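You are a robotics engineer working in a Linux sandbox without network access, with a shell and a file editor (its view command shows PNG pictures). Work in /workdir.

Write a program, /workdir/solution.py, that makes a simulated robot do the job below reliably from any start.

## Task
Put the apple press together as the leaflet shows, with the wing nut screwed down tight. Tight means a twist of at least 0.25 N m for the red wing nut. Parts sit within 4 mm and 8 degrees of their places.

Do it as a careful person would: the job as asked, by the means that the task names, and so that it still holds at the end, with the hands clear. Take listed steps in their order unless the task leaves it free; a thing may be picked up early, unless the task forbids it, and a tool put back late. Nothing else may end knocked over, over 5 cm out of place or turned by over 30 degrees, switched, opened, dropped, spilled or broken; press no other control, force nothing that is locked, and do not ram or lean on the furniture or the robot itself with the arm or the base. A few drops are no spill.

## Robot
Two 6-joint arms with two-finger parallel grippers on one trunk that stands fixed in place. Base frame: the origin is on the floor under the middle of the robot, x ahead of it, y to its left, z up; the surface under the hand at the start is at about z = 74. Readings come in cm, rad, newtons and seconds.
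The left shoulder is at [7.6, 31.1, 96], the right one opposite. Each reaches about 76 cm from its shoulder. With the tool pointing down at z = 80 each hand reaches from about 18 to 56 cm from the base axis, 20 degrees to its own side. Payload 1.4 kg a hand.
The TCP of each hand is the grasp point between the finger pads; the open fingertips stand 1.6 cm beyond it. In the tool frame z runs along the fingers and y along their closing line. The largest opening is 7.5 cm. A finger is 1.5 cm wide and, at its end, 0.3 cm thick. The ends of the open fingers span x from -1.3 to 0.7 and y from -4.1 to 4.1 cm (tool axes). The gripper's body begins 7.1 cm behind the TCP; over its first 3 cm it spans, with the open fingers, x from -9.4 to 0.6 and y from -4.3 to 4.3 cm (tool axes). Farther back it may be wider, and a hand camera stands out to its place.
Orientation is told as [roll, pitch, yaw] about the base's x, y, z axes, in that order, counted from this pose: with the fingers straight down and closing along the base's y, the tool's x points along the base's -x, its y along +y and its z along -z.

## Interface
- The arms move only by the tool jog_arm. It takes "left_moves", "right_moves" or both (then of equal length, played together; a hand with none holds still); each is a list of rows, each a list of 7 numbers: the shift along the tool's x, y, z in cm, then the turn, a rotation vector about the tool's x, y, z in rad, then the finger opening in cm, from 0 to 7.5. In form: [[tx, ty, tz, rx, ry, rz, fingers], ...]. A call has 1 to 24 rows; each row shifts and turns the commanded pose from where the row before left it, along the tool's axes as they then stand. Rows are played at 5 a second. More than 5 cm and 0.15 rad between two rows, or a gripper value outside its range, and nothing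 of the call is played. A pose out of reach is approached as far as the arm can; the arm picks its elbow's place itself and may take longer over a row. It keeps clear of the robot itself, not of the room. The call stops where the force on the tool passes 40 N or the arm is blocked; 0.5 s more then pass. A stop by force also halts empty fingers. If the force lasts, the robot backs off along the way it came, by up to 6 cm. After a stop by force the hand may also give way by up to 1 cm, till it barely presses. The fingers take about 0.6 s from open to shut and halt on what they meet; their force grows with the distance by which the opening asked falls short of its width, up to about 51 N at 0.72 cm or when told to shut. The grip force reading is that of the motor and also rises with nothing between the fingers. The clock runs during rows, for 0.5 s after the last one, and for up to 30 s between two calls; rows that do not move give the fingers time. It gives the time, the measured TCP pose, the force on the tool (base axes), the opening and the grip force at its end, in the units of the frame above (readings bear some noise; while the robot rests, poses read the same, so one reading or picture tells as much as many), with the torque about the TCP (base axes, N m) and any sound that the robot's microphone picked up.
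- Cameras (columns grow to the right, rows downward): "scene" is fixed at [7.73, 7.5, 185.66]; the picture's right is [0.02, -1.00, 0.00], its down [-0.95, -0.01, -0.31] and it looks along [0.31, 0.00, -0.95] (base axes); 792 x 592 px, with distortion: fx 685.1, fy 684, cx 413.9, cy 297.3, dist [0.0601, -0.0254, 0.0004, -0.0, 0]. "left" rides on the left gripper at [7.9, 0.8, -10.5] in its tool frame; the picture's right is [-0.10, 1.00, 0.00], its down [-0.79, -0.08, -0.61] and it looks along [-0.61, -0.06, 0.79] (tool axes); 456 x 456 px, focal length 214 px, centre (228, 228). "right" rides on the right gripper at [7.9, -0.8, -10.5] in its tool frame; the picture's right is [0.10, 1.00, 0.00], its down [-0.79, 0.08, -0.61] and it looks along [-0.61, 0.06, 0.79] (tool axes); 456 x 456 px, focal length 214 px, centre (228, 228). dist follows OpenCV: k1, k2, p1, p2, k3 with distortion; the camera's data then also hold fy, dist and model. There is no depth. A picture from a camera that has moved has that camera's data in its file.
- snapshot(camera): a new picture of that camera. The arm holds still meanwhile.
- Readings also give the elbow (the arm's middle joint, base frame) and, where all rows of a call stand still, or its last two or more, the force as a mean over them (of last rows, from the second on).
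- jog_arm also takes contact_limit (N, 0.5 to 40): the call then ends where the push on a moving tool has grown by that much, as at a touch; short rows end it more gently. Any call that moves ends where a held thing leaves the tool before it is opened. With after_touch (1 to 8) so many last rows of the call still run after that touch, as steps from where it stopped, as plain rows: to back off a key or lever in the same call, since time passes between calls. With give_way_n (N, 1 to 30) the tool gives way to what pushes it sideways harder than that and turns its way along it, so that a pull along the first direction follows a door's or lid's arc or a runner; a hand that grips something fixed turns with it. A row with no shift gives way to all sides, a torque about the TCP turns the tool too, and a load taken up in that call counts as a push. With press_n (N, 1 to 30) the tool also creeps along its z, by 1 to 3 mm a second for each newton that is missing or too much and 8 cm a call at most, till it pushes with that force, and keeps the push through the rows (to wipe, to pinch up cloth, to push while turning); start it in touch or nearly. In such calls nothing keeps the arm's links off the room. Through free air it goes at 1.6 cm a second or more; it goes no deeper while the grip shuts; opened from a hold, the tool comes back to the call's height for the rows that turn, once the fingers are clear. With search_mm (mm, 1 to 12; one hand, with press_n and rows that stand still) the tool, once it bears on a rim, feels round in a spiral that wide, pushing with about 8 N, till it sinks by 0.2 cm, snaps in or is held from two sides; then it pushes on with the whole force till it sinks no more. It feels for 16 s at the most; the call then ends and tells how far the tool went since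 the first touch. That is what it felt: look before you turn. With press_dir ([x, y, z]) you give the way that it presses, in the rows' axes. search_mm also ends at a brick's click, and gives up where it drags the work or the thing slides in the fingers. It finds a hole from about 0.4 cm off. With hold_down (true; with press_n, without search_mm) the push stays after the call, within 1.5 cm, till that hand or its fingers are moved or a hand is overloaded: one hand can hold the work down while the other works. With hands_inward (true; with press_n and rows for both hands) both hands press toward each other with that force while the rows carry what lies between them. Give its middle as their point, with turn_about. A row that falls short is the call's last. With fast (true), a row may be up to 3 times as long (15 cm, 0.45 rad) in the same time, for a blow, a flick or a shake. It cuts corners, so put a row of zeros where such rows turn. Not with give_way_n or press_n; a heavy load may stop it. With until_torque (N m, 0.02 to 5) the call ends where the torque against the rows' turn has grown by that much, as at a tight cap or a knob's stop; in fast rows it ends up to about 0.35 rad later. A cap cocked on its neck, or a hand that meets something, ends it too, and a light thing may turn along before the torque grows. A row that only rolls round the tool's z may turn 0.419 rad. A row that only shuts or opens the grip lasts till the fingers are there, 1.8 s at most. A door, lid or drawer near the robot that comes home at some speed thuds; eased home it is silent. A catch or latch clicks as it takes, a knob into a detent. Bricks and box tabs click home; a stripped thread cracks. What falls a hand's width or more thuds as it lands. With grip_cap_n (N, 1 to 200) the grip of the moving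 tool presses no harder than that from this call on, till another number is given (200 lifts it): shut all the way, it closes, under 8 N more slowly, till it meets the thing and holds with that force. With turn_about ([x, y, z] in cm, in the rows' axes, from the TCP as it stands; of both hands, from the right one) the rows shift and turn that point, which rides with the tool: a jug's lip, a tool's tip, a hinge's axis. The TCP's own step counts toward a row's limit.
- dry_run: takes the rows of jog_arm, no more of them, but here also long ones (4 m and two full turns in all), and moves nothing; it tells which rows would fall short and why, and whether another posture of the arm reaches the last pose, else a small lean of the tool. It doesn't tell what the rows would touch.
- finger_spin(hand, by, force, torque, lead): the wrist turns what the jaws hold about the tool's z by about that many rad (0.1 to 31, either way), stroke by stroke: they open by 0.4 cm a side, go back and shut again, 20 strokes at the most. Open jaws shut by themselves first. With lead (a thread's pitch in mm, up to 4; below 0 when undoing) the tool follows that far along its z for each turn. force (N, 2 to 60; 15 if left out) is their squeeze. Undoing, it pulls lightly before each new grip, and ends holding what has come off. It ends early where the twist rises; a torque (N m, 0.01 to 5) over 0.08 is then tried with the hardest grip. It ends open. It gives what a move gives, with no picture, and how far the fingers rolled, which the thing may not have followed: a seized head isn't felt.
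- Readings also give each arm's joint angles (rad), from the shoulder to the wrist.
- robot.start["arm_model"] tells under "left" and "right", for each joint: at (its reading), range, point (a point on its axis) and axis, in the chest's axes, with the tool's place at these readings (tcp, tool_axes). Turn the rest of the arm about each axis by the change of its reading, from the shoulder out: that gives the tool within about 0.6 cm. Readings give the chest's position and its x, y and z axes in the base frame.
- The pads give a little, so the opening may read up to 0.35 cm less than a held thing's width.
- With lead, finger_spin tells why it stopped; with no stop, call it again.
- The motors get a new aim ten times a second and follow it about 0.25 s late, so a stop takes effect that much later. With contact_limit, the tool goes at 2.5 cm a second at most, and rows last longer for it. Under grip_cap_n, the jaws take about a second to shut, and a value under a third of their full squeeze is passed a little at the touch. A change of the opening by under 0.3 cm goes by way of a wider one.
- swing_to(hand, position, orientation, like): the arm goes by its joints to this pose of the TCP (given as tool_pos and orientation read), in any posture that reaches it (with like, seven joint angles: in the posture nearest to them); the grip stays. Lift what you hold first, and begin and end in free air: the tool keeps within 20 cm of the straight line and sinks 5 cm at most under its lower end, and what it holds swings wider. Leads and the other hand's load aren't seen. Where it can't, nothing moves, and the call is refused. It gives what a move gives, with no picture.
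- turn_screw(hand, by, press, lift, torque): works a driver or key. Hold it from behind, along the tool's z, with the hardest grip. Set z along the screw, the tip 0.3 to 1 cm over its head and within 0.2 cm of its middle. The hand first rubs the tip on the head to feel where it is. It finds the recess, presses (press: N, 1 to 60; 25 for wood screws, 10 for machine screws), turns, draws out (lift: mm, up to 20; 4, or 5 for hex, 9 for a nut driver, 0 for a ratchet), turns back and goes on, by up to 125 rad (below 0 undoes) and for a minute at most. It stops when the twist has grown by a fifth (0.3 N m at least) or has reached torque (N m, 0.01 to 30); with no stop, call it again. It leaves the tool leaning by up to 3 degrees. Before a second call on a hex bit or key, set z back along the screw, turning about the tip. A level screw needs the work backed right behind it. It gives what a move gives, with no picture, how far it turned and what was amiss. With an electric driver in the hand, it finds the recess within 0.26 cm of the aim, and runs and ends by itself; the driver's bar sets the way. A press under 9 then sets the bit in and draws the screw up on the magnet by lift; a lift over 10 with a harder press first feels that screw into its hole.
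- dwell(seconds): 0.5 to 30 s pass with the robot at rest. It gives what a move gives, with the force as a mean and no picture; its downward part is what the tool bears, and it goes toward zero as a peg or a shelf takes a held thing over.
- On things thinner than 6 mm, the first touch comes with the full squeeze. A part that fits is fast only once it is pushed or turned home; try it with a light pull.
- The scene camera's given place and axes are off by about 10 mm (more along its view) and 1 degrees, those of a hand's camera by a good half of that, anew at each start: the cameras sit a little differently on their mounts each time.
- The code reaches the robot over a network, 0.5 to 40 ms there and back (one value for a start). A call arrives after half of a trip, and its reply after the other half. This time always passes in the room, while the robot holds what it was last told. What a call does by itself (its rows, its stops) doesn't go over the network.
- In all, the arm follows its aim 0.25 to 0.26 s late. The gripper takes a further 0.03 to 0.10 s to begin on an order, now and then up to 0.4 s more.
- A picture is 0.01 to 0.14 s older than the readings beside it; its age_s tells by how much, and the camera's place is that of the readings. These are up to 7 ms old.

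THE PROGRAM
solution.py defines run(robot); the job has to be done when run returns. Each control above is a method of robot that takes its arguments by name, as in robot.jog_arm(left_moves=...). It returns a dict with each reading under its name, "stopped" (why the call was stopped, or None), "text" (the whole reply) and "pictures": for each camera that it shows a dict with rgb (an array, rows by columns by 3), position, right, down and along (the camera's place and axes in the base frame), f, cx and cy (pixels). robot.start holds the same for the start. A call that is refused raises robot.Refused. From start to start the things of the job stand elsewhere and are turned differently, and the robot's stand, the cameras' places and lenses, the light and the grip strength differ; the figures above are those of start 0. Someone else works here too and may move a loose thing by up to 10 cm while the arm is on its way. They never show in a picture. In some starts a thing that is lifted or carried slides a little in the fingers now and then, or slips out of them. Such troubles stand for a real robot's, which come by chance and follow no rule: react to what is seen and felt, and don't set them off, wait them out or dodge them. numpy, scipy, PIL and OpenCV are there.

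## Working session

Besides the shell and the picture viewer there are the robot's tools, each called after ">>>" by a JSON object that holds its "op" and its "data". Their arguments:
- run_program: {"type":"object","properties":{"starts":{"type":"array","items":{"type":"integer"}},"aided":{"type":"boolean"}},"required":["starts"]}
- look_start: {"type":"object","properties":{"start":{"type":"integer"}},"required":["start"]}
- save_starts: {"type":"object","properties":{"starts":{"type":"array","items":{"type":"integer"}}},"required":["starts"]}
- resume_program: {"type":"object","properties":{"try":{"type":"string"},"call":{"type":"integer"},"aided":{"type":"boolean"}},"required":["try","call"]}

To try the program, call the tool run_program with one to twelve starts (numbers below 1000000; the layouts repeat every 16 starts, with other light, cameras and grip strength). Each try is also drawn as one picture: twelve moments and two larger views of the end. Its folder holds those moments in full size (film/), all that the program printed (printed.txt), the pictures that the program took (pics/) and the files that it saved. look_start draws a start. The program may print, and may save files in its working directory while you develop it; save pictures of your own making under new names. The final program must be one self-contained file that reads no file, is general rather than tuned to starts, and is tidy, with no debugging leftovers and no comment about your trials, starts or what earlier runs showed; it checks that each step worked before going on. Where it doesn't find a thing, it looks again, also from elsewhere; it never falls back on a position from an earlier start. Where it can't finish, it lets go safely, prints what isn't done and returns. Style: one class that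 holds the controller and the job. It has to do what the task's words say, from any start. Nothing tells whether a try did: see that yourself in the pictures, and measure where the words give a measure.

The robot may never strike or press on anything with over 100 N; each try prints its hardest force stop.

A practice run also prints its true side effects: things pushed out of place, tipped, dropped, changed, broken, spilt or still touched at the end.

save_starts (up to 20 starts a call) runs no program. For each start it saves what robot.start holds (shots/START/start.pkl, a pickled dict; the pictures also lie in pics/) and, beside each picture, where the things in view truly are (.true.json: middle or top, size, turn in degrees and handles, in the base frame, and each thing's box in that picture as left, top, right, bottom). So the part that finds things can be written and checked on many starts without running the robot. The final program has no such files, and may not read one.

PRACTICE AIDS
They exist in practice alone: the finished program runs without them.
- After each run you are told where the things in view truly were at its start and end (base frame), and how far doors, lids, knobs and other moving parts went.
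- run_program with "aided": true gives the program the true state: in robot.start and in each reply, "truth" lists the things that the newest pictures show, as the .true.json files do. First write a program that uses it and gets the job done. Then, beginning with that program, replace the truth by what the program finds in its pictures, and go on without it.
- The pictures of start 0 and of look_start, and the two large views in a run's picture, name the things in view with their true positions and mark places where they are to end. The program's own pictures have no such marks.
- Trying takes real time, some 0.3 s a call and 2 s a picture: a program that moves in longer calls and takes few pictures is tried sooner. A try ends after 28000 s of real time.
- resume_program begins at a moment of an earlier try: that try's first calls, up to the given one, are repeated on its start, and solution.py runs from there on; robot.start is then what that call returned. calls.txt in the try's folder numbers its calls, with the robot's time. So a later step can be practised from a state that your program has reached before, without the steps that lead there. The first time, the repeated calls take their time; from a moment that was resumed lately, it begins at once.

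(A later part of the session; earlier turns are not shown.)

```bash
cd /workdir && cat src/c_job.py
```

```text
# ---------------------------------------------------------------- grips

FURNITURE = [box(pose((55, 0, TABLE - 5)), (45, 70, 5)), box(pose((3, 0, 86.3)), (12, 41, 3))]


def grip(point, heading, tilt, width, cost=0.0, pad=0.0):
    """A way to hold a part: the tool's pose on it, with the pads `pad` beyond the TCP on the point."""
    frame = tool(point, heading, tilt * DEG) @ pose((0, 0, -pad))
    return SimpleNamespace(frame=frame, width=width, cost=cost + ((min(tilt, 75) - 25) / 25) ** 2)


def low_grips(point, heading, width):
    """Grips from the side, for a part that has fallen over."""
    return [grip(point, heading, tilt, width, 10 * pad - 4, pad) for tilt in range(45, 141, 10) for pad in (0.6, 1.3, 1.6)]


GRIPS = {
    "stave": [grip((0, 0, 4.3), 0, tilt, 2.8, 0.5) for tilt in range(10, 76, 5)]
             + [grip((0, -back, 4.3), np.pi / 2, tilt, 1.2, back) for tilt in range(10, 76, 5) for back in (0, 0.5)],
    "hoop": [grip((0, side * 5.9, 1.25), 0, tilt, 2.4, pad=0.7) for tilt in range(5, 56, 5) for side in (1, -1)],
    "plate": [grip((0, 0, 3.2), 0, tilt, 4.0, pad=0.7) for tilt in range(10, 66, 5)],
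    "spacer": [grip((0, 0, 2.3), 0, tilt, 5.2, pad=0.7) for tilt in range(10, 66, 5)],
    "collar": [grip((0, 0, 0.95), 0, tilt, 3.6, pad=1.1) for tilt in range(10, 61, 5)],
    "nut": [grip((0, 0, 1.3), askew * DEG, tilt, 2.5, abs(askew) / 5, 0.7)
            for tilt in range(10, 61, 5) for askew in (0, -15, 15)],
}
LOW_GRIPS = {
    "stave": [hold for z in (3.8, 1.0) for hold in low_grips((0, 0, z), 0, 2.8) + low_grips((0, 0, z), np.pi / 2, 1.2)],
    "hoop": [grip((6.0, 0, 1.25), np.pi / 2 + askew, tilt, 2.4, 2, 0.7) for tilt in (-30, -15, 0) for askew in (0, np.pi)],
    "plate": low_grips((0, 0, 3.2), 0, 4.0),
    "spacer": low_grips((0, 0, 2.0), 0, 5.2),
    "collar": low_grips((0, 0, 0.7), 0, 3.6),
    "nut": low_grips((0, 0, 2.1), np.pi / 2, 5.95) + low_grips((0, 0, 1.0), 0, 2.5),
}
STROKE_GRIPS = [grip((0, 0, 1.3), 0, tilt, 2.5, pad=0.7) for tilt in range(20, 71, 5)]
# Offsets, ahead and sideways, at which a part is tried in turn.
TRIES = 0.13 * np.array([(0, 0), (0, 0), (1, 0), (-1, 0), (2, 0), (-2, 0), (0, 1), (0, -1), (3, 0), (-3, 0)])
# How much of the tool's error each step of a descent takes back: in free air, and once the part is guided.
FREELY, GUIDED = np.full(6, 0.6), 0.2 * np.array([1, 1, 0, 1, 1, 1])
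FIRST_TURN, TIGHT = 30 * DEG, 0.45
NO_WAY, DEAD_END = SimpleNamespace(cost=np.inf), 1000.0


def strain(hand, frame, rise, room):
    """The cost of working at a pose and `rise` above it, with so much room round the hand."""
    comfort = ease(hand, frame)
    comfort = comfort if comfort < 0 else min(comfort, ease(hand, shifted(frame, rise * UP)))
    if comfort < 0:
        return np.inf
    room = room() if callable(room) else room
    twist = 1 - frame[:3, 1] @ turn(2, bearing(hand, frame[:3, 3]))[:, 1]
    return np.where(room > 0.1, 4 * max(0, 1 - comfort) ** 2 + 8 * np.maximum(0, 0.8 - room) ** 2 + 0.3 * twist, np.inf)


def room_at(frame, opening, solids):
    return gap(placed(frame, hand_balls(opening)), solids, 1.0)


# ---------------------------------------------------------------- controller and job

# What is calibrated on the way: the base's place, the scene camera's mount and, for each arm, the joints'
# zeros, their sag, the shoulder's place and the camera's mount.
ERRORS = {"base": slice(0, 3), "scene": slice(3, 9), "left": slice(9, 27), "right": slice(27, 45)}
DEVIATIONS = np.repeat([2.0, 0.1, 1.0, 0.015] + 2 * [0.03, 0.0003, 0.25, 0.45, 0.01], [2, 1, 3, 3] + 2 * [6, 3, 3, 3, 3])
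UNMODELLED = spread(0.08, 0.003)


class ApplePress:
    """Calibrates the arms on the press's base, finds the parts and puts them together."""

    def __init__(self, robot):
        self.robot, self.reading = robot, robot.start
        self.random = np.random.default_rng(0)
        self.aim = {hand: self.read(hand) for hand in HANDS}
        self.aim_known = dict.fromkeys(HANDS, False)
        self.opening = dict.fromkeys(HANDS, OPEN)
        self.mount = {hand: inverse(self.read(hand)) @ view_of(robot.start["pictures"][hand]).given for hand in HANDS}
        self.errors, self.doubt, self.sightings = np.zeros(len(DEVIATIONS)), np.diag(DEVIATIONS**2), []
        self.first_base, self.tabletop = HERE, None
        self.things = [SimpleNamespace(kind=kind, frame=None, last=None, slot=None, place=None, hand=None)
                       for kind in [*FIXTURES, *(target.kind for target in PLACES)]]
        self.base, self.leaflet, self.rack = self.things[:3]
        self.parts, self.nut = self.things[3:], self.things[-1]
        for stave, slot in zip(self.parts, RACK_PLACES):
            stave.slot = slot
        self.misses, self.tight = Counter(), False

    # ------------------------------------------------------------ where the hands and things are

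    def read(self, hand):
        rotation = Rotation.from_euler("xyz", self.reading[hand + "_orientation"]).as_matrix()
        return pose(self.reading[hand + "_tool_pos"], rotation @ np.diag([-1.0, 1.0, -1.0]))

    def corrected(self, hand, frame, errors=None):
        """The true pose of the tool for a pose as it is read."""
        own = (self.errors if errors is None else errors)[ERRORS[hand]]
        q = joints(hand, frame)[0]
        levers = (carry(frame, (-3, 0, -10)) - chain(hand, q)[1][:3]) @ turn(2, q[0])[:, 0] - [35, 20, 8]
        return shifted(forward(hand, q + own[:6] + np.r_[0, own[6:9] * levers, 0, 0]), own[9:12])

    def as_read(self, hand, frame):
        """The pose that is read when the tool truly is at the given one."""
        guess = frame
        for _ in range(4):
            guess = guess @ inverse(self.corrected(hand, guess)) @ frame
        return guess

    def where(self, hand):
        return self.corrected(hand, self.read(hand))

    def width(self, hand):
        return float(self.reading[hand + "_gripper_width"])

    def pose_of(self, thing):
        return self.where(thing.hand) @ thing.in_hand if thing.hand else thing.frame

    def solids(self, *without):
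        """The things as solids, as far as it is known where they are."""
        return [solid for thing in self.things if thing.frame is not None and all(thing is not other for other in without)
                for solid in put(self.pose_of(thing), SOLIDS[thing.kind])]

    def arms(self, but=None):
        return [solid for hand in HANDS if hand != but for solid in arm_solids(hand, self.where(hand))]

    def load(self, hand):
        return [thing for thing in self.parts if thing.hand == hand]

    def obstacles(self, hand):
        return FURNITURE + self.solids(*self.load(hand)) + self.arms(hand)

    def balls(self, hand):
        """Balls on the hand and on what it holds, in the tool frame."""
        load = [placed(thing.in_hand, SKINS[thing.kind]) for thing in self.load(hand)]
        return np.vstack([hand_balls(max(self.width(hand), self.opening[hand]))] + load)

    def racked(self):
        return [thing for thing in self.parts if thing.slot is not None]

    def loose(self, kind):
        return [thing for thing in self.parts if thing.kind == kind and thing.place is None]

    def open_places(self):
        """The numbers of the places that may be filled next."""
        free = sorted(set(range(len(PLACES))) - {thing.place for thing in self.parts})
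        return [number for number in free if number < len(SOCKETS)] or free[:1]

    def note(self, thing, frame):
        """Notes where a thing is; None where it is lost."""
        if thing.frame is not None:
            thing.last = self.pose_of(thing)[:3, 3]
        thing.frame, thing.hand, thing.place = frame, None, None
        if thing is self.rack:
            for stave in self.racked():
                stave.frame = None if frame is None else frame @ stave.slot

    def judge(self, thing):
        """Tells, and notes, whether a part sits in one of the places that are next."""
        for number in self.open_places():
            target = PLACES[number]
            off = carry(inverse(self.base.frame @ target.frame), thing.frame[:3, 3])
            low, high = (NUT_SEAT - NUT_START - 0.2, 0.1) if thing is self.nut else (-0.5, 0.4)
            if target.kind == thing.kind and np.hypot(*off[:2]) < target.play and low < off[2] < high \
                    and lean_of(thing.frame) < 0.1:
                thing.place = number
                if thing is not self.nut:
                    thing.frame = self.base.frame @ target.frame
        return thing.place is not None

    # ------------------------------------------------------------ moving

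    def play(self, hand, frames, **options):
        """Takes the commanded pose through the frames, one to a row. Tells whether it got to the last."""
        for first in range(0, len(frames), 24):
            part = frames[first:first + 24]
            rows = [[*map(float, steps(inverse(before) @ after)), float(self.opening[hand])]
                    for before, after in zip([self.aim[hand]] + part, part)]
            self.reading = self.robot.jog_arm(**{hand + "_moves": rows}, **options)
            lost = [thing for thing in self.load(hand)
                    if self.width(hand) < thing.width - 0.5 or "left the tool" in self.reading["text"]]
            for thing in lost:
                self.note(thing, None)
            if lost or self.reading["stopped"] or "out of reach" in self.reading["text"]:
                self.aim[hand], self.aim_known[hand] = self.read(hand), False
                return False
            self.aim[hand] = part[-1]
        return True

    def glide(self, hand, nudge, pace=1.0, **options):
        """Moves the commanded pose along a straight line, by `pace` cm to a row."""
        count = int(max(np.linalg.norm(nudge[:3]) / pace, np.linalg.norm(nudge[3:]) / min(0.05 * pace, 0.12))) + 1
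        frames = [nudged(self.aim[hand], np.asarray(nudge) * k / count) for k in range(1, count + 1)]
        return self.play(hand, frames + frames[-1:], **options)

    def steer(self, hand, frame, gain=1.0, pace=1.0, **options):
        """Moves the commanded pose by what separates the tool from a true pose."""
        return self.glide(hand, gain * nudge_between(self.read(hand), self.as_read(hand, frame)), pace, **options)

    def rise(self, hand, height, pace=1.0, **options):
        return self.steer(hand, shifted(self.where(hand), height * UP), 1.0, pace, **options)

    def anchor(self, hand):
        """Gives the arm its commanded pose outright, as a stop leaves it unknown."""
        frame = self.aim[hand]
        angles = Rotation.from_matrix(frame[:3, :3] @ np.diag([-1.0, 1.0, -1.0])).as_euler("xyz")
        try:
            self.reading = self.robot.swing_to(hand=hand, position=frame[:3, 3].tolist(), orientation=angles.tolist())
            self.aim_known[hand] = True
        except self.robot.Refused:
            self.aim[hand] = self.read(hand)

    def travel(self, hand, frame):
        """Goes through free air to a true pose, keeping low with a load. Tells whether it got there."""
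        if not self.aim_known[hand]:
            self.anchor(hand)
        corners = route(hand, self.corrected(hand, self.aim[hand]), frame, self.balls(hand), self.obstacles(hand),
                        0.15 * len(self.load(hand)), self.random)
        if corners is None:
            return False
        frames = paced([self.aim[hand]] + [self.as_read(hand, corner) for corner in corners[1:]])
        return self.play(hand, frames + frames[-1:])

    def fingers(self, hand, opening):
        self.opening[hand] = float(np.clip(opening, 0, OPEN))
        self.play(hand, 3 * [self.aim[hand]])

    def park(self, hand):
        frame = tool((24, 47 * SIDE[hand], 104), 0.7 * SIDE[hand], 15 * DEG)
        for _ in range(3):
            if np.linalg.norm(nudge_between(self.where(hand), frame)) < 3 or self.travel(hand, frame):
                return
            self.rise(hand, 3.0, contact_limit=15)

    # ------------------------------------------------------------ seeing

    def camera(self, view, errors):
        """The true pose of the camera that took a picture."""
        own = errors[ERRORS[view.name]]
        if view.name == "scene":
            return view.given @ small(own)
        mount = self.mount[view.name]
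        return self.corrected(view.name, view.given @ inverse(mount), errors) @ mount @ small(own[12:])

    def picture(self, name):
        view = view_of(self.robot.snapshot(camera=name)["pictures"][name])
        view.name = name
        view.frame = self.camera(view, self.errors)
        return view

    def tool_in(self, view):
        return self.corrected(view.name, view.given @ inverse(self.mount[view.name]))

    def screens(self, view, *without):
        """What may stand in the way of a camera that has just taken a picture."""
        own = [] if view.name == "scene" else hand_screens(self.tool_in(view), self.width(view.name))
        return self.solids(*without) + self.arms(view.name) + own

    def base_at(self, errors):
        x, y, yaw = errors[ERRORS["base"]]
        return nudged(self.first_base, np.array([x, y, 0, 0, 0, yaw]))

    def misfit(self, view, seen, errors, frame=None):
        """The nudge from the base, or from a fixed frame, to where the camera has seen it."""
        return nudge_between(self.base_at(errors) if frame is None else frame, self.camera(view, errors) @ seen)

    def slope(self, view, seen, frame=None):
        slope, here = np.zeros((6, len(self.errors))), self.misfit(view, seen, self.errors, frame)
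        for k in np.r_[ERRORS["base"], ERRORS[view.name]]:
            errors = self.errors + 1e-3 * DEVIATIONS * (np.arange(len(self.errors)) == k)
            slope[:, k] = (self.misfit(view, seen, errors, frame) - here) / (1e-3 * DEVIATIONS[k])
        return slope

    def blur(self, view, frame):
        """How far off a fixed frame may show in a picture, as a covariance."""
        slope = self.slope(view, inverse(view.frame) @ frame, frame)
        return slope @ self.doubt @ slope.T + UNMODELLED

    def learn(self, view, found):
        """Brings the calibration in line with one more sighting of the base."""
        seen = inverse(view.frame) @ found.frame
        self.sightings.append((SimpleNamespace(name=view.name, given=view.given), seen, self.slope(view, seen),
                               np.linalg.inv(found.doubt + UNMODELLED)))
        for attempt in range(5):
            firmness, pull = np.diag(DEVIATIONS**-2), -self.errors / DEVIATIONS**2
            for old, old_seen, slope, weight in self.sightings:
                misfit = self.misfit(old, old_seen, self.errors)
                weight = weight / (1 + (misfit @ weight @ misfit / 25 if attempt > 1 else 0))
                firmness, pull = firmness + slope.T @ weight @ slope, pull - slope.T @ weight @ misfit
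            self.doubt = np.linalg.inv(firmness)
            self.errors = self.errors + self.doubt @ pull
        self.base.frame, view.frame = self.base_at(self.errors), self.camera(view, self.errors)

    def see_base(self, view, pressing=False):
        """The base's pose as a picture has it, or None. Pressing bends the arm, so nothing is learnt then."""
        slope = self.slope(view, inverse(view.frame) @ self.base.frame)
        found = fit(view, self.base.frame, base_shape, slope @ self.doubt @ slope.T + (12 if pressing else 2) * UNMODELLED,
                    self.screens(view, self.base))
        if found.share < 0.5 or found.count < 50:
            return None
        seen = inverse(view.frame) @ found.frame
        if not pressing and found.share > 0.55:
            self.learn(view, found)
        return view.frame @ seen

    def shape(self, thing):
        if thing is self.rack:
            return shape_of([RACK_SOLID] + [box(stave.slot, STAVE) for stave in self.racked()], 0.6)
        return base_shape if thing is self.base else shape_of(SOLIDS[thing.kind], 0.9 if thing is self.leaflet else 0.3)

    def fit_thing(self, view, thing, frame, doubt):
        screens = self.screens(view, thing, *(self.racked() if thing is self.rack else []))
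        found = fit(view, frame, self.shape(thing), doubt + self.blur(view, frame), screens)
        found.good = found.share > (0.43 if thing is self.rack else 0.52) and found.count > 25
        return found

    def viewpoints(self, hand, target, reach, count):
        """Poses from which a hand's camera has the target in view below its fingers, unlike each other."""
        obstacles, balls, found = FURNITURE + self.solids(), self.balls(hand), []
        for _ in range(1500):
            frame = tool((0, 0, 0), bearing(hand, target) + self.random.uniform(-1, 1), self.random.uniform(5, 55) * DEG)
            eye = frame @ self.mount[hand]
            sight = eye[:3, :3] @ [self.random.uniform(-0.2, 0.2), -0.36, 0.93]
            frame = shifted(frame, target - self.random.uniform(*reach) * sight - eye[:3, 3])
            if ease(hand, frame) > 0.6 and gap(arm_balls(hand, frame, balls), obstacles, 5) > 4 \
                    and not hidden(obstacles, carry(frame, self.mount[hand][:3, 3]), (target - 2 * sight)[None])[0]:
                found.append(frame)
            if len(found) == 40:
                break
        postures = np.array([joints(hand, frame)[0] for frame in found]).reshape(-1, 6)
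        apart, chosen = np.linalg.norm(postures - postures.sum(0) / max(len(found), 1), axis=1), []
        for _ in range(min(count, len(found))):
            best = apart.argmax() if chosen else apart.argmin()
            chosen.append(found[best])
            fresh = np.linalg.norm(postures - postures[best], axis=1)
            apart = np.minimum(apart, fresh) if len(chosen) > 1 else fresh
        return chosen

    def looks(self, target, reach, count):
        """Yields pictures of a target by the hands' cameras, the nearer hand's first."""
        for hand in sorted(HANDS, key=lambda hand: -SIDE[hand] * target[1]):
            for frame in self.viewpoints(hand, target, reach, count):
                self.park(OTHER[hand])
                self.fingers(hand, OPEN)
                if self.travel(hand, frame):
                    yield self.picture(hand)

    def outlooks(self, near=None):
        """Yields pictures of the table: the scene camera's, then the hands' of a point near by and of all the rest."""
        for hand in HANDS:
            self.park(hand)
        yield self.picture("scene")
        for x, y in ([] if near is None else [near[:2]]) + [(48, 22), (48, -22), (36, 0), (64, 22), (64, -22), (62, 0)]:
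            yield from self.looks(np.array([x, y, RING_TOP]), (30, 42), 1)

    # ------------------------------------------------------------ finding

    def find(self, view, thing):
        """Looks all over a picture for a thing that stands on the table."""
        screens = self.screens(view, thing, *(self.racked() if thing is self.rack else []))
        height = RING_TOP if thing is self.base else TABLE
        turns = HALF_TURNS if thing is self.rack and len(self.racked()) < len(SOCKETS) else [HERE]
        fits = [self.fit_thing(view, thing, upright(*spot[:2, 3], height, yaw_of(spot)) @ turned,
                               spread((0.6, 0.6, 0.05), (0.003, 0.003, 0.1)))
                for spot in candidates(colour_map(view, thing.kind, screens), thing.kind) for turned in turns]
        found = max([found for found in fits if found.good], key=lambda found: found.merit, default=None)
        if found:
            self.note(thing, on_table(view, found.frame, height))

    def survey(self, *things):
        """Looks round till the base, the leaflet and the rack are found; finds on the way what it can of the things."""
        for view in self.outlooks():
            if self.base.frame is None:
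                self.find(view, self.base)
                if self.base.frame is None:
                    continue
                self.first_base = self.base.frame
            self.see_base(view)
            for thing in [self.leaflet, self.rack, *things]:
                if thing.frame is None:
                    self.find(view, thing)
            if self.leaflet.frame is not None and self.rack.frame is not None:
                return
        raise RuntimeError("the base, the leaflet or the rack is nowhere to be seen")

    def patches(self, view, thing):
        """A picture's map of a part's colour, the points where that shows unexplained, and what a part may lie on there."""
        grounds = [other for other in self.things if other.kind in ("base", "hoop", "rack" * (thing.kind == "stave"))]
        bearing_solids = self.solids(*[other for other in self.parts if other.place is None and other.kind != "hoop"])
        colours = colour_map(view, thing.kind, self.screens(view, *grounds), bearing_solids)
        return colours, [spot[:3, 3] for spot in candidates(colours, thing.kind, 4)], FURNITURE[:1] + bearing_solids

    def identify(self, thing, spot):
        """Looks closely at a spot, from two sides at least. Tells whether the part is there, and notes how it lies."""
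        tracks, blanks = [], 0
        for view in self.looks(spot, (19, 26), 3):
            fits = [(old.merit, self.fit_thing(view, thing, old.frame, 4 * old.doubt + spread(0.15, 0.02))) for old in tracks]
            fits = [(merit + found.merit, found.frame) for merit, found in fits if found.good]
            if fits:
                frame = max(fits, key=lambda found: found[0])[1]
                frame = frame @ FLIPS.get(thing.kind, HERE) if frame[2, 2] < 0 else frame
                height = TABLE - SKINS[thing.kind][:, 2].min()
                stands = lean_of(frame) < 0.12 and abs(frame[2, 3] - height) < 0.5
                self.note(thing, on_table(view, frame, height) if stands else frame)
                return True
            colours, points, ground = self.patches(view, thing)
            expected = on_table(view, pose(spot), LOOKS[thing.kind][0])[:3, 3]
            point = next((point for point in points if np.linalg.norm(point - expected) < 5), expected)
            fits = [self.fit_thing(view, thing, frame, spread(0.5, 0.13))
                    for frame in guesses(view, colours, thing.kind, point, ground)]
            tracks = sorted([found for found in fits if found.good] + tracks, key=lambda found: -found.merit)[:6]
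            blanks += not tracks
            if blanks == 2:
                break
        return False

    def hunt(self, thing):
        """Looks for a lost part, however it may lie: where its colour shows, and where it last was."""
        last, tried = self.base.frame[:3, 3] if thing.last is None else thing.last, []
        for view in self.outlooks(last):
            _, points, ground = self.patches(view, thing)
            spots = [rested(np.zeros((1, 4)), view.frame[:3, 3], point, ground) + 0.8 * UP for point in points]
            for spot in sorted(spots, key=lambda spot: np.linalg.norm((spot - last)[:2]) > 25) \
                    + [rested(np.zeros((1, 4)), last + 3 * UP, last, ground) + 0.8 * UP]:
                if all(np.linalg.norm(spot - old) > 3 for old in tried):
                    tried.append(spot)
                    if self.identify(thing, spot):
                        self.judge(thing)
                        return
        raise RuntimeError(f"a {thing.kind} is nowhere to be seen")

    def calibrate(self, hand):
        seen = 0
        for frame in self.viewpoints(hand, self.base.frame[:3, 3], (19, 30), 12):
            if seen < 6 and self.travel(hand, frame):
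                seen += self.see_base(self.picture(hand)) is not None
        self.park(hand)
        if seen < 3:
            raise RuntimeError(f"the {hand} hand can't make out the base")

    def begin(self):
        """Finds the things and calibrates both arms."""
        for hand in HANDS:
            here = self.read(hand)
            if here[2, 3] < 98:
                self.steer(hand, tool((*here[:2, 3], 99), 0, 15 * DEG), pace=2.5)
        others = self.parts[len(SOCKETS):]
        self.survey(*others)
        for hand in HANDS[::-1]:
            self.calibrate(hand)
        view = self.picture("scene")
        self.see_base(view)
        for thing in [self.leaflet, self.rack] + others:
            if thing.frame is not None:
                found = self.fit_thing(view, thing, thing.frame, spread((1.0, 1.0, 0.05), (0.003, 0.003, 0.03)))
                self.note(thing, on_table(view, found.frame, TABLE) if found.good else None)
        self.recover()
        outlines = np.vstack([skin(solid)[:, :2] for solid in self.solids(self.leaflet)])
        self.tabletop = cv2.convexHull(outlines.astype(np.float32))
```

```bash
cd /workdir && cat src/d_job.py src/z_run.py
```

```text
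    # ------------------------------------------------------------ picking up and setting down

    def best_pick(self, hand, thing, hold):
        """The cost of taking a part with a grip, and the turn of the part's frame that suits it."""
        flips = [HERE] + [FLIPS[kind] for kind in FLIPS if kind == thing.kind and lean_of(thing.frame) > 0.5]
        obstacles, best = FURNITURE + self.solids(thing), (np.inf, HERE)
        for flip, turned in product(flips, TURNS[thing.kind]):
            frame = thing.frame @ flip @ turned @ hold.frame
            cost = strain(hand, frame, 3.5, lambda: room_at(frame, hold.width + 1.4, obstacles))
            best = (float(cost), flip @ turned) if cost < best[0] else best
        return best[0] + 3 * self.misses[hand, hold.frame.tobytes()], best[1]

    def pick(self, way):
        """Takes a part with a grip. Tells whether the hand has it."""
        hand, thing, hold = way.hand, way.thing, way.hold
        turned = self.best_pick(hand, thing, hold)[1]
        self.park(OTHER[hand])
        self.fingers(hand, hold.width + 1.6)
        if not self.travel(hand, shifted(thing.frame @ turned @ hold.frame, 3.6 * UP)):
            return False
        target = self.rack if thing.slot is not None else thing
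        doubt = spread((0.5, 0.5, 0.1), (0.004, 0.004, 0.04)) if lean_of(thing.frame) < 0.001 else spread(0.3, 0.04)
        for _ in range(3):
            before = thing.frame
            found = self.fit_thing(self.picture(hand), target, target.frame, doubt)
            self.note(target, found.frame if found.good else None)
            if not found.good:
                return False
            goal = thing.frame @ turned @ hold.frame
            self.steer(hand, shifted(goal, 2.9 * UP))
            if np.linalg.norm(thing.frame[:3, 3] - before[:3, 3]) < 1.0:
                break
        if self.steer(hand, goal, 1.0, 0.6, contact_limit=15):
            self.steer(hand, goal, 0.7)
            self.fingers(hand, 0)
        if not -0.45 < self.width(hand) - hold.width < 0.3:
            self.fingers(hand, hold.width + 1.6)
            self.rise(hand, 3.5)
            return False
        off = steps(inverse(self.where(hand)) @ goal) * [1, 0, 1, 0, 1, 0]
        thing.in_hand = thing.gripped = small(off) @ inverse(hold.frame)
        thing.hand, thing.slot, thing.width = hand, None, self.width(hand)
        return self.rise(hand, 3.0, 0.5)

    def see_load(self, view, thing):
        """Fits a held part in its hand's picture: as it was gripped, or slid in the fingers. Tells whether it shows."""
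        hand, screens, best = self.tool_in(view), self.screens(view, thing), None
        frame, axes = hand @ thing.gripped, turn(2, yaw_of(hand))
        for handicap, shift, lean in ((0, (0.12, 0.08, 0.07), 0.012), (0.12, (0.4, 0.1, 0.4), (0.05, 0.1, 0.02)),
                                      (0.2, (0.8, 0.1, 0.8), (0.08, 0.3, 0.03))):
            found = fit(view, frame, self.shape(thing), spread(shift, lean, axes, hand[:3, 3] - frame[:3, 3]), screens)
            found.merit -= handicap
            found.slid = handicap > 0
            best = found if best is None or found.merit > best.merit else best
        if best.share > 0.42:
            thing.in_hand = inverse(hand) @ best.frame
            thing.gripped = thing.in_hand if best.slid or thing.kind == "hoop" else thing.gripped
        return best.share > 0.42

    def lower(self, thing, goal, height, stride, gain):
        """Lowers a held part to a height over its goal, drawing it toward the goal's axis. Tells if nothing stops it."""
        def above(level):
            return self.as_read(hand, shifted(goal, level * UP) @ inverse(thing.in_hand))

        hand = thing.hand
        if not hand:
            return False
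        ordered = self.pose_of(thing)[2, 3] - goal[2, 3]
        while ordered > height + 0.03:
            step = np.clip(0.45 * (ordered - height), 0.12, stride) if gain is FREELY else stride
            following = max(height, ordered - step)
            nudge = nudge_between(above(ordered), above(following)) + gain * nudge_between(self.read(hand), above(ordered))
            ordered = following
            if not self.glide(hand, nudge, 0.25) or self.pose_of(thing)[2, 3] - goal[2, 3] - ordered > 0.85:
                return False
        return True

    def let_go(self, thing, frame, rise):
        hand = thing.hand
        self.note(thing, frame)
        self.fingers(hand, self.width(hand) + 0.9)
        self.rise(hand, rise, 0.7)

    def best_rest(self, hand, thing, hold):
        """The best free spot to leave a part on that is held like this: standing, about to, or else lying."""
        obstacles, best = FURNITURE + self.solids(thing), NO_WAY
        balls, heading = SKINS[thing.kind], np.arctan2(-hold.frame[0, 1], hold.frame[1, 1])
        spots = [np.array([x, y, TABLE + 1.0, 0]) for x, y in GRID[::10, ::10].reshape(-1, 2)
                 if cv2.pointPolygonTest(self.tabletop, (x, y), True) > 2.5]
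        spots.sort(key=lambda spot: np.hypot(spot[0] - 6, spot[1] - 30 * SIDE[hand]))
        size = np.linalg.norm(np.ptp(balls, axis=0)) / 2
        spots = [spot for spot in spots if gap(spot[None], obstacles[2:], 20.0) > min(size, 7.2) + 1.0]
        leans = {0: 0.0, 90: 40.0} if thing.kind == "stave" else {0: 0.0, 15: 2.0, 30: 6.0, 90: 40.0}
        for (rank, spot), lean, askew in product(enumerate(spots[:16]), leans, (0, 0.5, -0.5, 1.0, -1.0)):
            price = leans[lean] + 0.2 * rank + abs(askew)
            if price < best.cost:
                attitude = turn(2, bearing(hand, spot) + askew) @ turn(1, lean * DEG) @ turn(2, -heading)
                rest = pose((*spot[:2], TABLE - (balls[:, :3] @ attitude[2]).min()), attitude)
                frame = rest @ hold.frame
                cost = price + strain(hand, frame, 3.5, lambda: room_at(frame, hold.width + 0.9, obstacles))
                best = SimpleNamespace(cost=cost, frame=rest) if cost < best.cost else best
        return best

    def set_down(self, thing):
        """Leaves a held part on the table. Tells whether it was put there."""
        hand = thing.hand
        rest = self.best_rest(hand, thing, SimpleNamespace(frame=inverse(thing.in_hand), width=thing.width))
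        if rest is NO_WAY or not self.travel(hand, shifted(rest.frame, 3.0 * UP) @ inverse(thing.in_hand)):
            return False
        self.see_load(self.picture(hand), thing)
        self.steer(hand, shifted(rest.frame, 1.6 * UP) @ inverse(thing.in_hand))
        self.lower(thing, rest.frame, 0.5, 0.5, FREELY)
        self.lower(thing, rest.frame, -0.5, 0.35, GUIDED)
        if not thing.hand:
            return False
        self.let_go(thing, rest.frame if lean_of(rest.frame) < 0.001 else None, 3.5)
        return True

    def plan_move(self, thing):
        """The best way to take up a part that lies awkwardly, so that it can be left handier."""
        best = NO_WAY
        for hand, hold in product(HANDS, GRIPS[thing.kind] + LOW_GRIPS[thing.kind]):
            cost = self.best_pick(hand, thing, hold)[0] + hold.cost
            cost += self.best_rest(hand, thing, hold).cost if cost < best.cost else 0
            best = SimpleNamespace(cost=cost, thing=thing, hand=hand, hold=hold) if cost < best.cost else best
        return best

    # ------------------------------------------------------------ putting in

    def plan_part(self, thing, number):
        """The best hand and grip to bring a round part to its place, how it is turned there and how early it is let go."""
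        target, best = PLACES[number], NO_WAY
        obstacles, is_nut = FURNITURE + self.solids(thing), thing is self.nut
        lowest = 0.25 if thing.kind == "hoop" else 0.0
        levels = np.linspace(max(target.mouth - 1.3, lowest), lowest, int(target.mouth) + 1)
        for hand, hold in product(HANDS, GRIPS[thing.kind]):
            price, taken = self.best_pick(hand, thing, hold)
            for turned in ALL_TURNS if price + hold.cost < best.cost else []:
                seat = self.base.frame @ target.frame @ turned
                if min(ease(hand, shifted(seat @ hold.frame, (target.mouth + 1.3) * UP)),
                       ease(hand, seat @ upright(0, 0, 0, -FIRST_TURN * is_nut) @ hold.frame)) < 0:
                    continue
                swing = abs(wrap(yaw_of(seat) - yaw_of(thing.frame @ taken)))
                for level in levels:
                    frame = shifted(seat @ hold.frame, level * UP)
                    cost = strain(hand, frame, target.mouth + 1.3 - level, room_at(frame, hold.width + 0.8, obstacles))
                    if not np.isfinite(cost):
                        break
                    cost += price + hold.cost + 0.5 * level + 0.3 * swing
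                    if cost < best.cost:
                        best = SimpleNamespace(cost=cost, thing=thing, hand=hand, hold=hold, place=number, turned=turned,
                                               early=level)
        return best

    def plan_stave(self, staves):
        """The best way to set one of the staves, with the cost of then filling the other sockets in their best order."""
        free, loose = self.open_places(), self.loose("stave")
        seated = [box(self.base.frame @ SOCKETS[number], STAVE) for number in free]
        filled = (np.arange(1 << len(free))[:, None] >> np.arange(len(free))) & 1
        lasting, costs, ways = FURNITURE + self.solids(*loose), np.full(filled.shape, DEAD_END), []
        for hand, hold in product(HANDS, GRIPS["stave"] + LOW_GRIPS["stave"] * (staves[0].slot is None)):
            picks = {id(stave): self.best_pick(hand, stave, hold)[0] for stave in loose}
            if not np.isfinite(min(picks.values())):
                continue
            stave = min(staves, key=lambda stave: picks[id(stave)] - 0.2 * SIDE[hand] * stave.frame[1, 3])
            waiting = [box(other.frame, STAVE) for other in loose if other is not stave]
            usual = np.minimum(sorted(picks.values())[:3], 6).mean()
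            for k, turned, early in product(range(len(free)), HALF_TURNS, (0.0, 0.6)):
                frame = shifted(seated[k].frame @ turned @ hold.frame, early * UP)
                if ease(hand, frame) < 0:
                    continue
                balls = placed(frame, hand_balls(hold.width + 0.8))
                room, price = gap(balls, lasting, 1.0), hold.cost + (hand == "right") + 1.5 * early
                rooms = np.where(filled & (np.arange(len(free)) != k), gaps(balls, seated, 1.0), room).min(1)
                costs[:, k] = np.minimum(costs[:, k], price + usual + strain(hand, frame, 2.8 - early, np.minimum(rooms, room)))
                room = min(room, gap(np.vstack([balls, placed(seated[k].frame, SKINS["stave"])]), waiting, 1.0))
                ways.append(SimpleNamespace(cost=price + picks[id(stave)] + strain(hand, frame, 2.8 - early, room),
                                            thing=stave, hand=hand, hold=hold, place=free[k], turned=turned, early=early))
        to_go = np.zeros(len(filled))
        for state in range(len(filled) - 2, -1, -1):
            to_go[state] = min(costs[state, k] + to_go[state | 1 << k] for k in np.flatnonzero(1 - filled[state]))
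        for way in ways:
            way.cost += to_go[1 << free.index(way.place)]
        return min(ways, key=lambda way: way.cost, default=NO_WAY)

    def sight(self, way, pressing=False):
        """Looks at the held part and at the base. Gives the pose of the part's place, or None if the part is gone."""
        if not way.thing.hand:
            return None
        view = self.picture(way.hand)
        base = self.see_base(view, pressing)
        if not self.see_load(view, way.thing):
            return None
        return (self.base.frame if base is None else base) @ PLACES[way.place].frame @ way.turned

    def insert(self, way):
        """Starts the held part into its place, trying it a little to this side and that. Gives the place's pose, or None."""
        hand, thing, mouth = way.hand, way.thing, PLACES[way.place].mouth
        goal = self.base.frame @ PLACES[way.place].frame @ way.turned
        depth = max(way.early, mouth - 1.7)
        if not self.travel(hand, shifted(goal, (mouth + 1.3) * UP) @ inverse(thing.in_hand)):
            return None
        for offset in TRIES:
            goal = self.sight(way)
            if goal is None:
                break
            goal = shifted(goal, turn(2, yaw_of(self.where(hand))) @ np.r_[offset, 0])
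            hover = shifted(goal, (mouth + 1.1) * UP) @ inverse(thing.in_hand)
            self.steer(hand, hover)
            self.lower(thing, goal, mouth + 0.2, 0.35, FREELY)
            if thing is self.nut:
                if self.thread_on(goal):
                    return goal
            elif self.lower(thing, goal, depth or -0.3, 0.35, GUIDED):
                seen = self.sight(way, pressing=True)
                if seen is not None and self.pose_of(thing)[2, 3] - seen[2, 3] < (mouth + depth) / 2:
                    return seen
            self.steer(hand, hover)
        return None

    def centre(self, way, goal):
        """Brings the hoop, which has play on the staves, onto the axis of the press."""
        for _ in range(5):
            miss = (goal - self.pose_of(way.thing))[:2, 3]
            if np.linalg.norm(miss) < 0.07:
                return
            self.glide(way.hand, np.r_[miss, 0, 0, 0, 0], 0.25)
            goal = self.sight(way, pressing=True)
            if goal is None:
                return

    def seated(self, way):
        """Looks whether a part that has been let go sits in its place, or has sunk out of sight toward it."""
        thing, target, view = way.thing, PLACES[way.place], self.picture(way.hand)
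        base = self.see_base(view)
        drift = HERE if base is None else base @ inverse(self.base.frame)
        fits = [self.fit_thing(view, thing, shifted(drift @ thing.frame, level * UP), spread((0.12, 0.12, 0.4), 0.02))
                for level in np.arange(0, way.early + 1.0, 1.2)]
        found = max(fits, key=lambda found: found.merit)
        if found.good:
            self.note(thing, inverse(drift) @ found.frame)
        elif fits[0].count > 40 and fits[0].share < 0.4 and target.mouth < 7:
            self.note(thing, None)
            return False
        return self.judge(thing)

    def install(self, way):
        """Brings a part to its place. Tells whether it then sits there."""
        thing = way.thing
        goal = self.insert(way) if self.pick(way) else None
        if goal is not None and thing.kind == "hoop":
            self.centre(way, goal)
        elif goal is not None and thing.kind not in ("stave", "nut"):
            self.lower(thing, goal, way.early or -0.4, 1.0, 0.0)
        if goal is None or not thing.hand:
            return False
        seat = self.base.frame @ PLACES[way.place].frame
        clear = 0 if thing.kind in ("stave", "hoop") else SPINDLE_TOP + 3.0 - self.where(way.hand)[2, 3]
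        self.let_go(thing, upright(*seat[:3, 3], yaw_of(self.pose_of(thing))), max(3.3, clear))
        return self.judge(thing) if thing is self.nut else self.seated(way)

    # ------------------------------------------------------------ the wing nut

    def swivel(self, hand, angle, pace, **options):
        """Turns the hand about the spindle, by `pace` to a row."""
        start, axis = self.where(hand), self.base.frame
        arc = [self.as_read(hand, axis @ upright(0, 0, 0, part) @ inverse(axis) @ start)
               for part in np.linspace(0, angle, int(abs(angle) / pace) + 2)]
        return self.play(hand, [nudged(self.aim[hand], nudge_between(arc[0], frame)) for frame in arc[1:]], **options)

    def thread_on(self, goal):
        """Turns the held nut on the spindle's tip under a light push. Tells whether it then stands a pull."""
        hand = self.nut.hand
        if not hand:
            return False
        self.lower(self.nut, goal, -0.4, 0.3, GUIDED)
        self.swivel(hand, -FIRST_TURN, 4 * DEG)
        before = self.where(hand)[2, 3]
        self.rise(hand, 1.2, 0.3)
        if self.nut.hand and self.where(hand)[2, 3] - before < 0.6:
            return self.rise(hand, -0.8, 0.3)
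        self.rise(hand, 0.6)
        return False

    def plan_strokes(self):
        """The hand, its grip and the heading from which it best turns the nut by a quarter."""
        def cost(hand, hold, heading):
            return hold.cost + sum(strain(hand, upright(*self.nut.frame[:2, 3], NUT_SEAT, heading - part * DEG)
                                          @ hold.frame, 1.2, 1.0) for part in (-8, 45, 96))

        return min(product(HANDS, STROKE_GRIPS, np.arange(-60, 150, 5) * DEG), key=lambda way: cost(*way))

    def see_nut(self, hand, doubt):
        """Notes how the nut on the spindle is turned and how high it is. Tells whether it shows."""
        view = self.picture(hand)
        found = self.fit_thing(view, self.nut, self.nut.frame, spread((0.05, 0.05, 0.1), (0.003, 0.003, doubt)))
        if found.share > 0.42:
            self.nut.frame = upright(*found.frame[:3, 3], yaw_of(found.frame))
        return found.share > 0.42

    def stroke(self, hand, angle, twists):
        """Turns the gripped nut; once it bears, in small steps with the twist read at rest. Tells whether it is tight."""
        nut, before = self.nut, yaw_of(self.where(hand))
        running = np.median(twists or [0.1])
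        pace = 7 * DEG if nut.frame[2, 3] > NUT_SEAT + 0.12 else 3 * DEG
        free = self.swivel(hand, -angle, pace, until_torque=0.3)
        twist = self.reading[hand + "_ft_torque"][2]
        if free and twist < running + 0.15:
            twists.append(twist)
        for _ in range(0 if free else 60):
            if twist > running + TIGHT or wrap(before - yaw_of(self.where(hand))) > angle:
                break
            self.swivel(hand, -2 * DEG, DEG)
            twist = self.reading[hand + "_ft_torque"][2]
        turned = wrap(yaw_of(self.where(hand)) - before)
        nut.frame = nut.frame @ upright(0, 0, PITCH * turned / (2 * np.pi), turned)
        return twist > running + TIGHT

    def screw_down(self):
        """Turns the nut down by quarters, holding it by hub and by wing tips in turn. Tells whether it is tight."""
        hand, hold, first = self.plan_strokes()
        self.park(OTHER[hand])
        self.fingers(hand, OPEN)
        nut, twists, unsure, tight, unseen = self.nut, [], False, False, 0
        if not self.travel(hand, shifted(upright(*nut.frame[:3, 3], first) @ hold.frame, 3.5 * UP)):
            return False
        for count in range(45):
            heading = first + 5 * DEG - (first + 5 * DEG - yaw_of(nut.frame)) % (np.pi / 2)
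            frame = upright(*nut.frame[:3, 3], heading) @ hold.frame
            self.swivel(hand, wrap(yaw_of(frame) - yaw_of(self.where(hand))), 7 * DEG)
            self.steer(hand, frame, 0.8)
            by_hub = abs(wrap(heading - yaw_of(nut.frame), np.pi)) < 1
            if unsure or count % 4 < 2 and by_hub or nut.frame[2, 3] < NUT_SEAT + 0.03:
                unseen = 0 if self.see_nut(hand, 0.6 if unsure else 0.1) else unseen + 1
                unsure = abs(wrap(heading - yaw_of(nut.frame), np.pi / 2)) > 6 * DEG
                if unseen == 4:
                    self.note(nut, None)
                    break
                if unsure:
                    continue
            self.fingers(hand, 0)
            unsure = abs(self.width(hand) - (2.5 if by_hub else 5.95)) > 0.2
            tight = not unsure and self.stroke(hand, heading - first + 91 * DEG, twists)
            self.fingers(hand, OPEN)
            if tight:
                break
        self.rise(hand, 4.0)
        if tight and nut.frame[2, 3] > NUT_SEAT + 0.3:
            raise RuntimeError("the nut bears too high on the spindle")
        return tight

    # ------------------------------------------------------------ the job

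    def advance(self):
        """Takes the next step of the leaflet, or first makes its part handier. Tells whether that worked."""
        free = self.open_places()
        if not free:
            self.tight = self.screw_down()
            return self.tight
        kind = PLACES[free[0]].kind
        for things in [[thing] for thing in self.loose(kind) if thing.slot is None] + [self.racked()] * bool(self.racked()):
            way = self.plan_stave(things) if kind == "stave" else self.plan_part(things[0], free[0])
            if way.cost >= DEAD_END and things[0].slot is None:
                way = self.plan_move(things[0])
            if np.isfinite(way.cost):
                worked = self.install(way) if hasattr(way, "place") else self.pick(way) and self.set_down(way.thing)
                self.misses[way.hand, way.hold.frame.tobytes()] += not worked
                return worked
        raise RuntimeError(f"neither hand can get at the {kind}")

    def recover(self):
        """Frees the hands and finds whatever is lost."""
        for thing in self.parts:
            for _ in range(3):
                if thing.hand and not self.set_down(thing) and thing.hand:
                    self.rise(thing.hand, 2.0, contact_limit=15)
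            if thing.hand:
                raise RuntimeError(f"there is no way to set the {thing.kind} down")
        if self.leaflet.frame is None or self.rack.frame is None:
            self.survey()
        for thing in self.parts:
            if thing.frame is None:
                self.hunt(thing)

    def build(self):
        self.begin()
        for _ in range(3 * len(PLACES)):
            self.advance()
            if self.tight:
                return
            self.recover()
        raise RuntimeError("too many steps have gone wrong")

    def stand_clear(self):
        """Lowers whatever is held till it bears, lets it go and takes the hands away."""
        for hand in HANDS:
            for thing in self.load(hand):
                self.rise(hand, TABLE - 0.5 - placed(self.pose_of(thing), SKINS[thing.kind])[:, 2].min(), contact_limit=8)
                if thing.hand:
                    self.let_go(thing, self.pose_of(thing), 4.0)
            self.park(hand)

    def undone(self):
        missing = Counter(thing.kind for thing in self.parts if thing.place is None)
        return [f"{count} x {kind} not in place" for kind, count in missing.items()] + ["nut not tight"] * (not self.tight)


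def run(robot):
    press = ApplePress(robot)
    try:
        press.build()
    except (RuntimeError, robot.Refused) as trouble:
        print(f"Stopped, as {trouble}. Not done: {', '.join(press.undone())}.")
    press.stand_clear()
```

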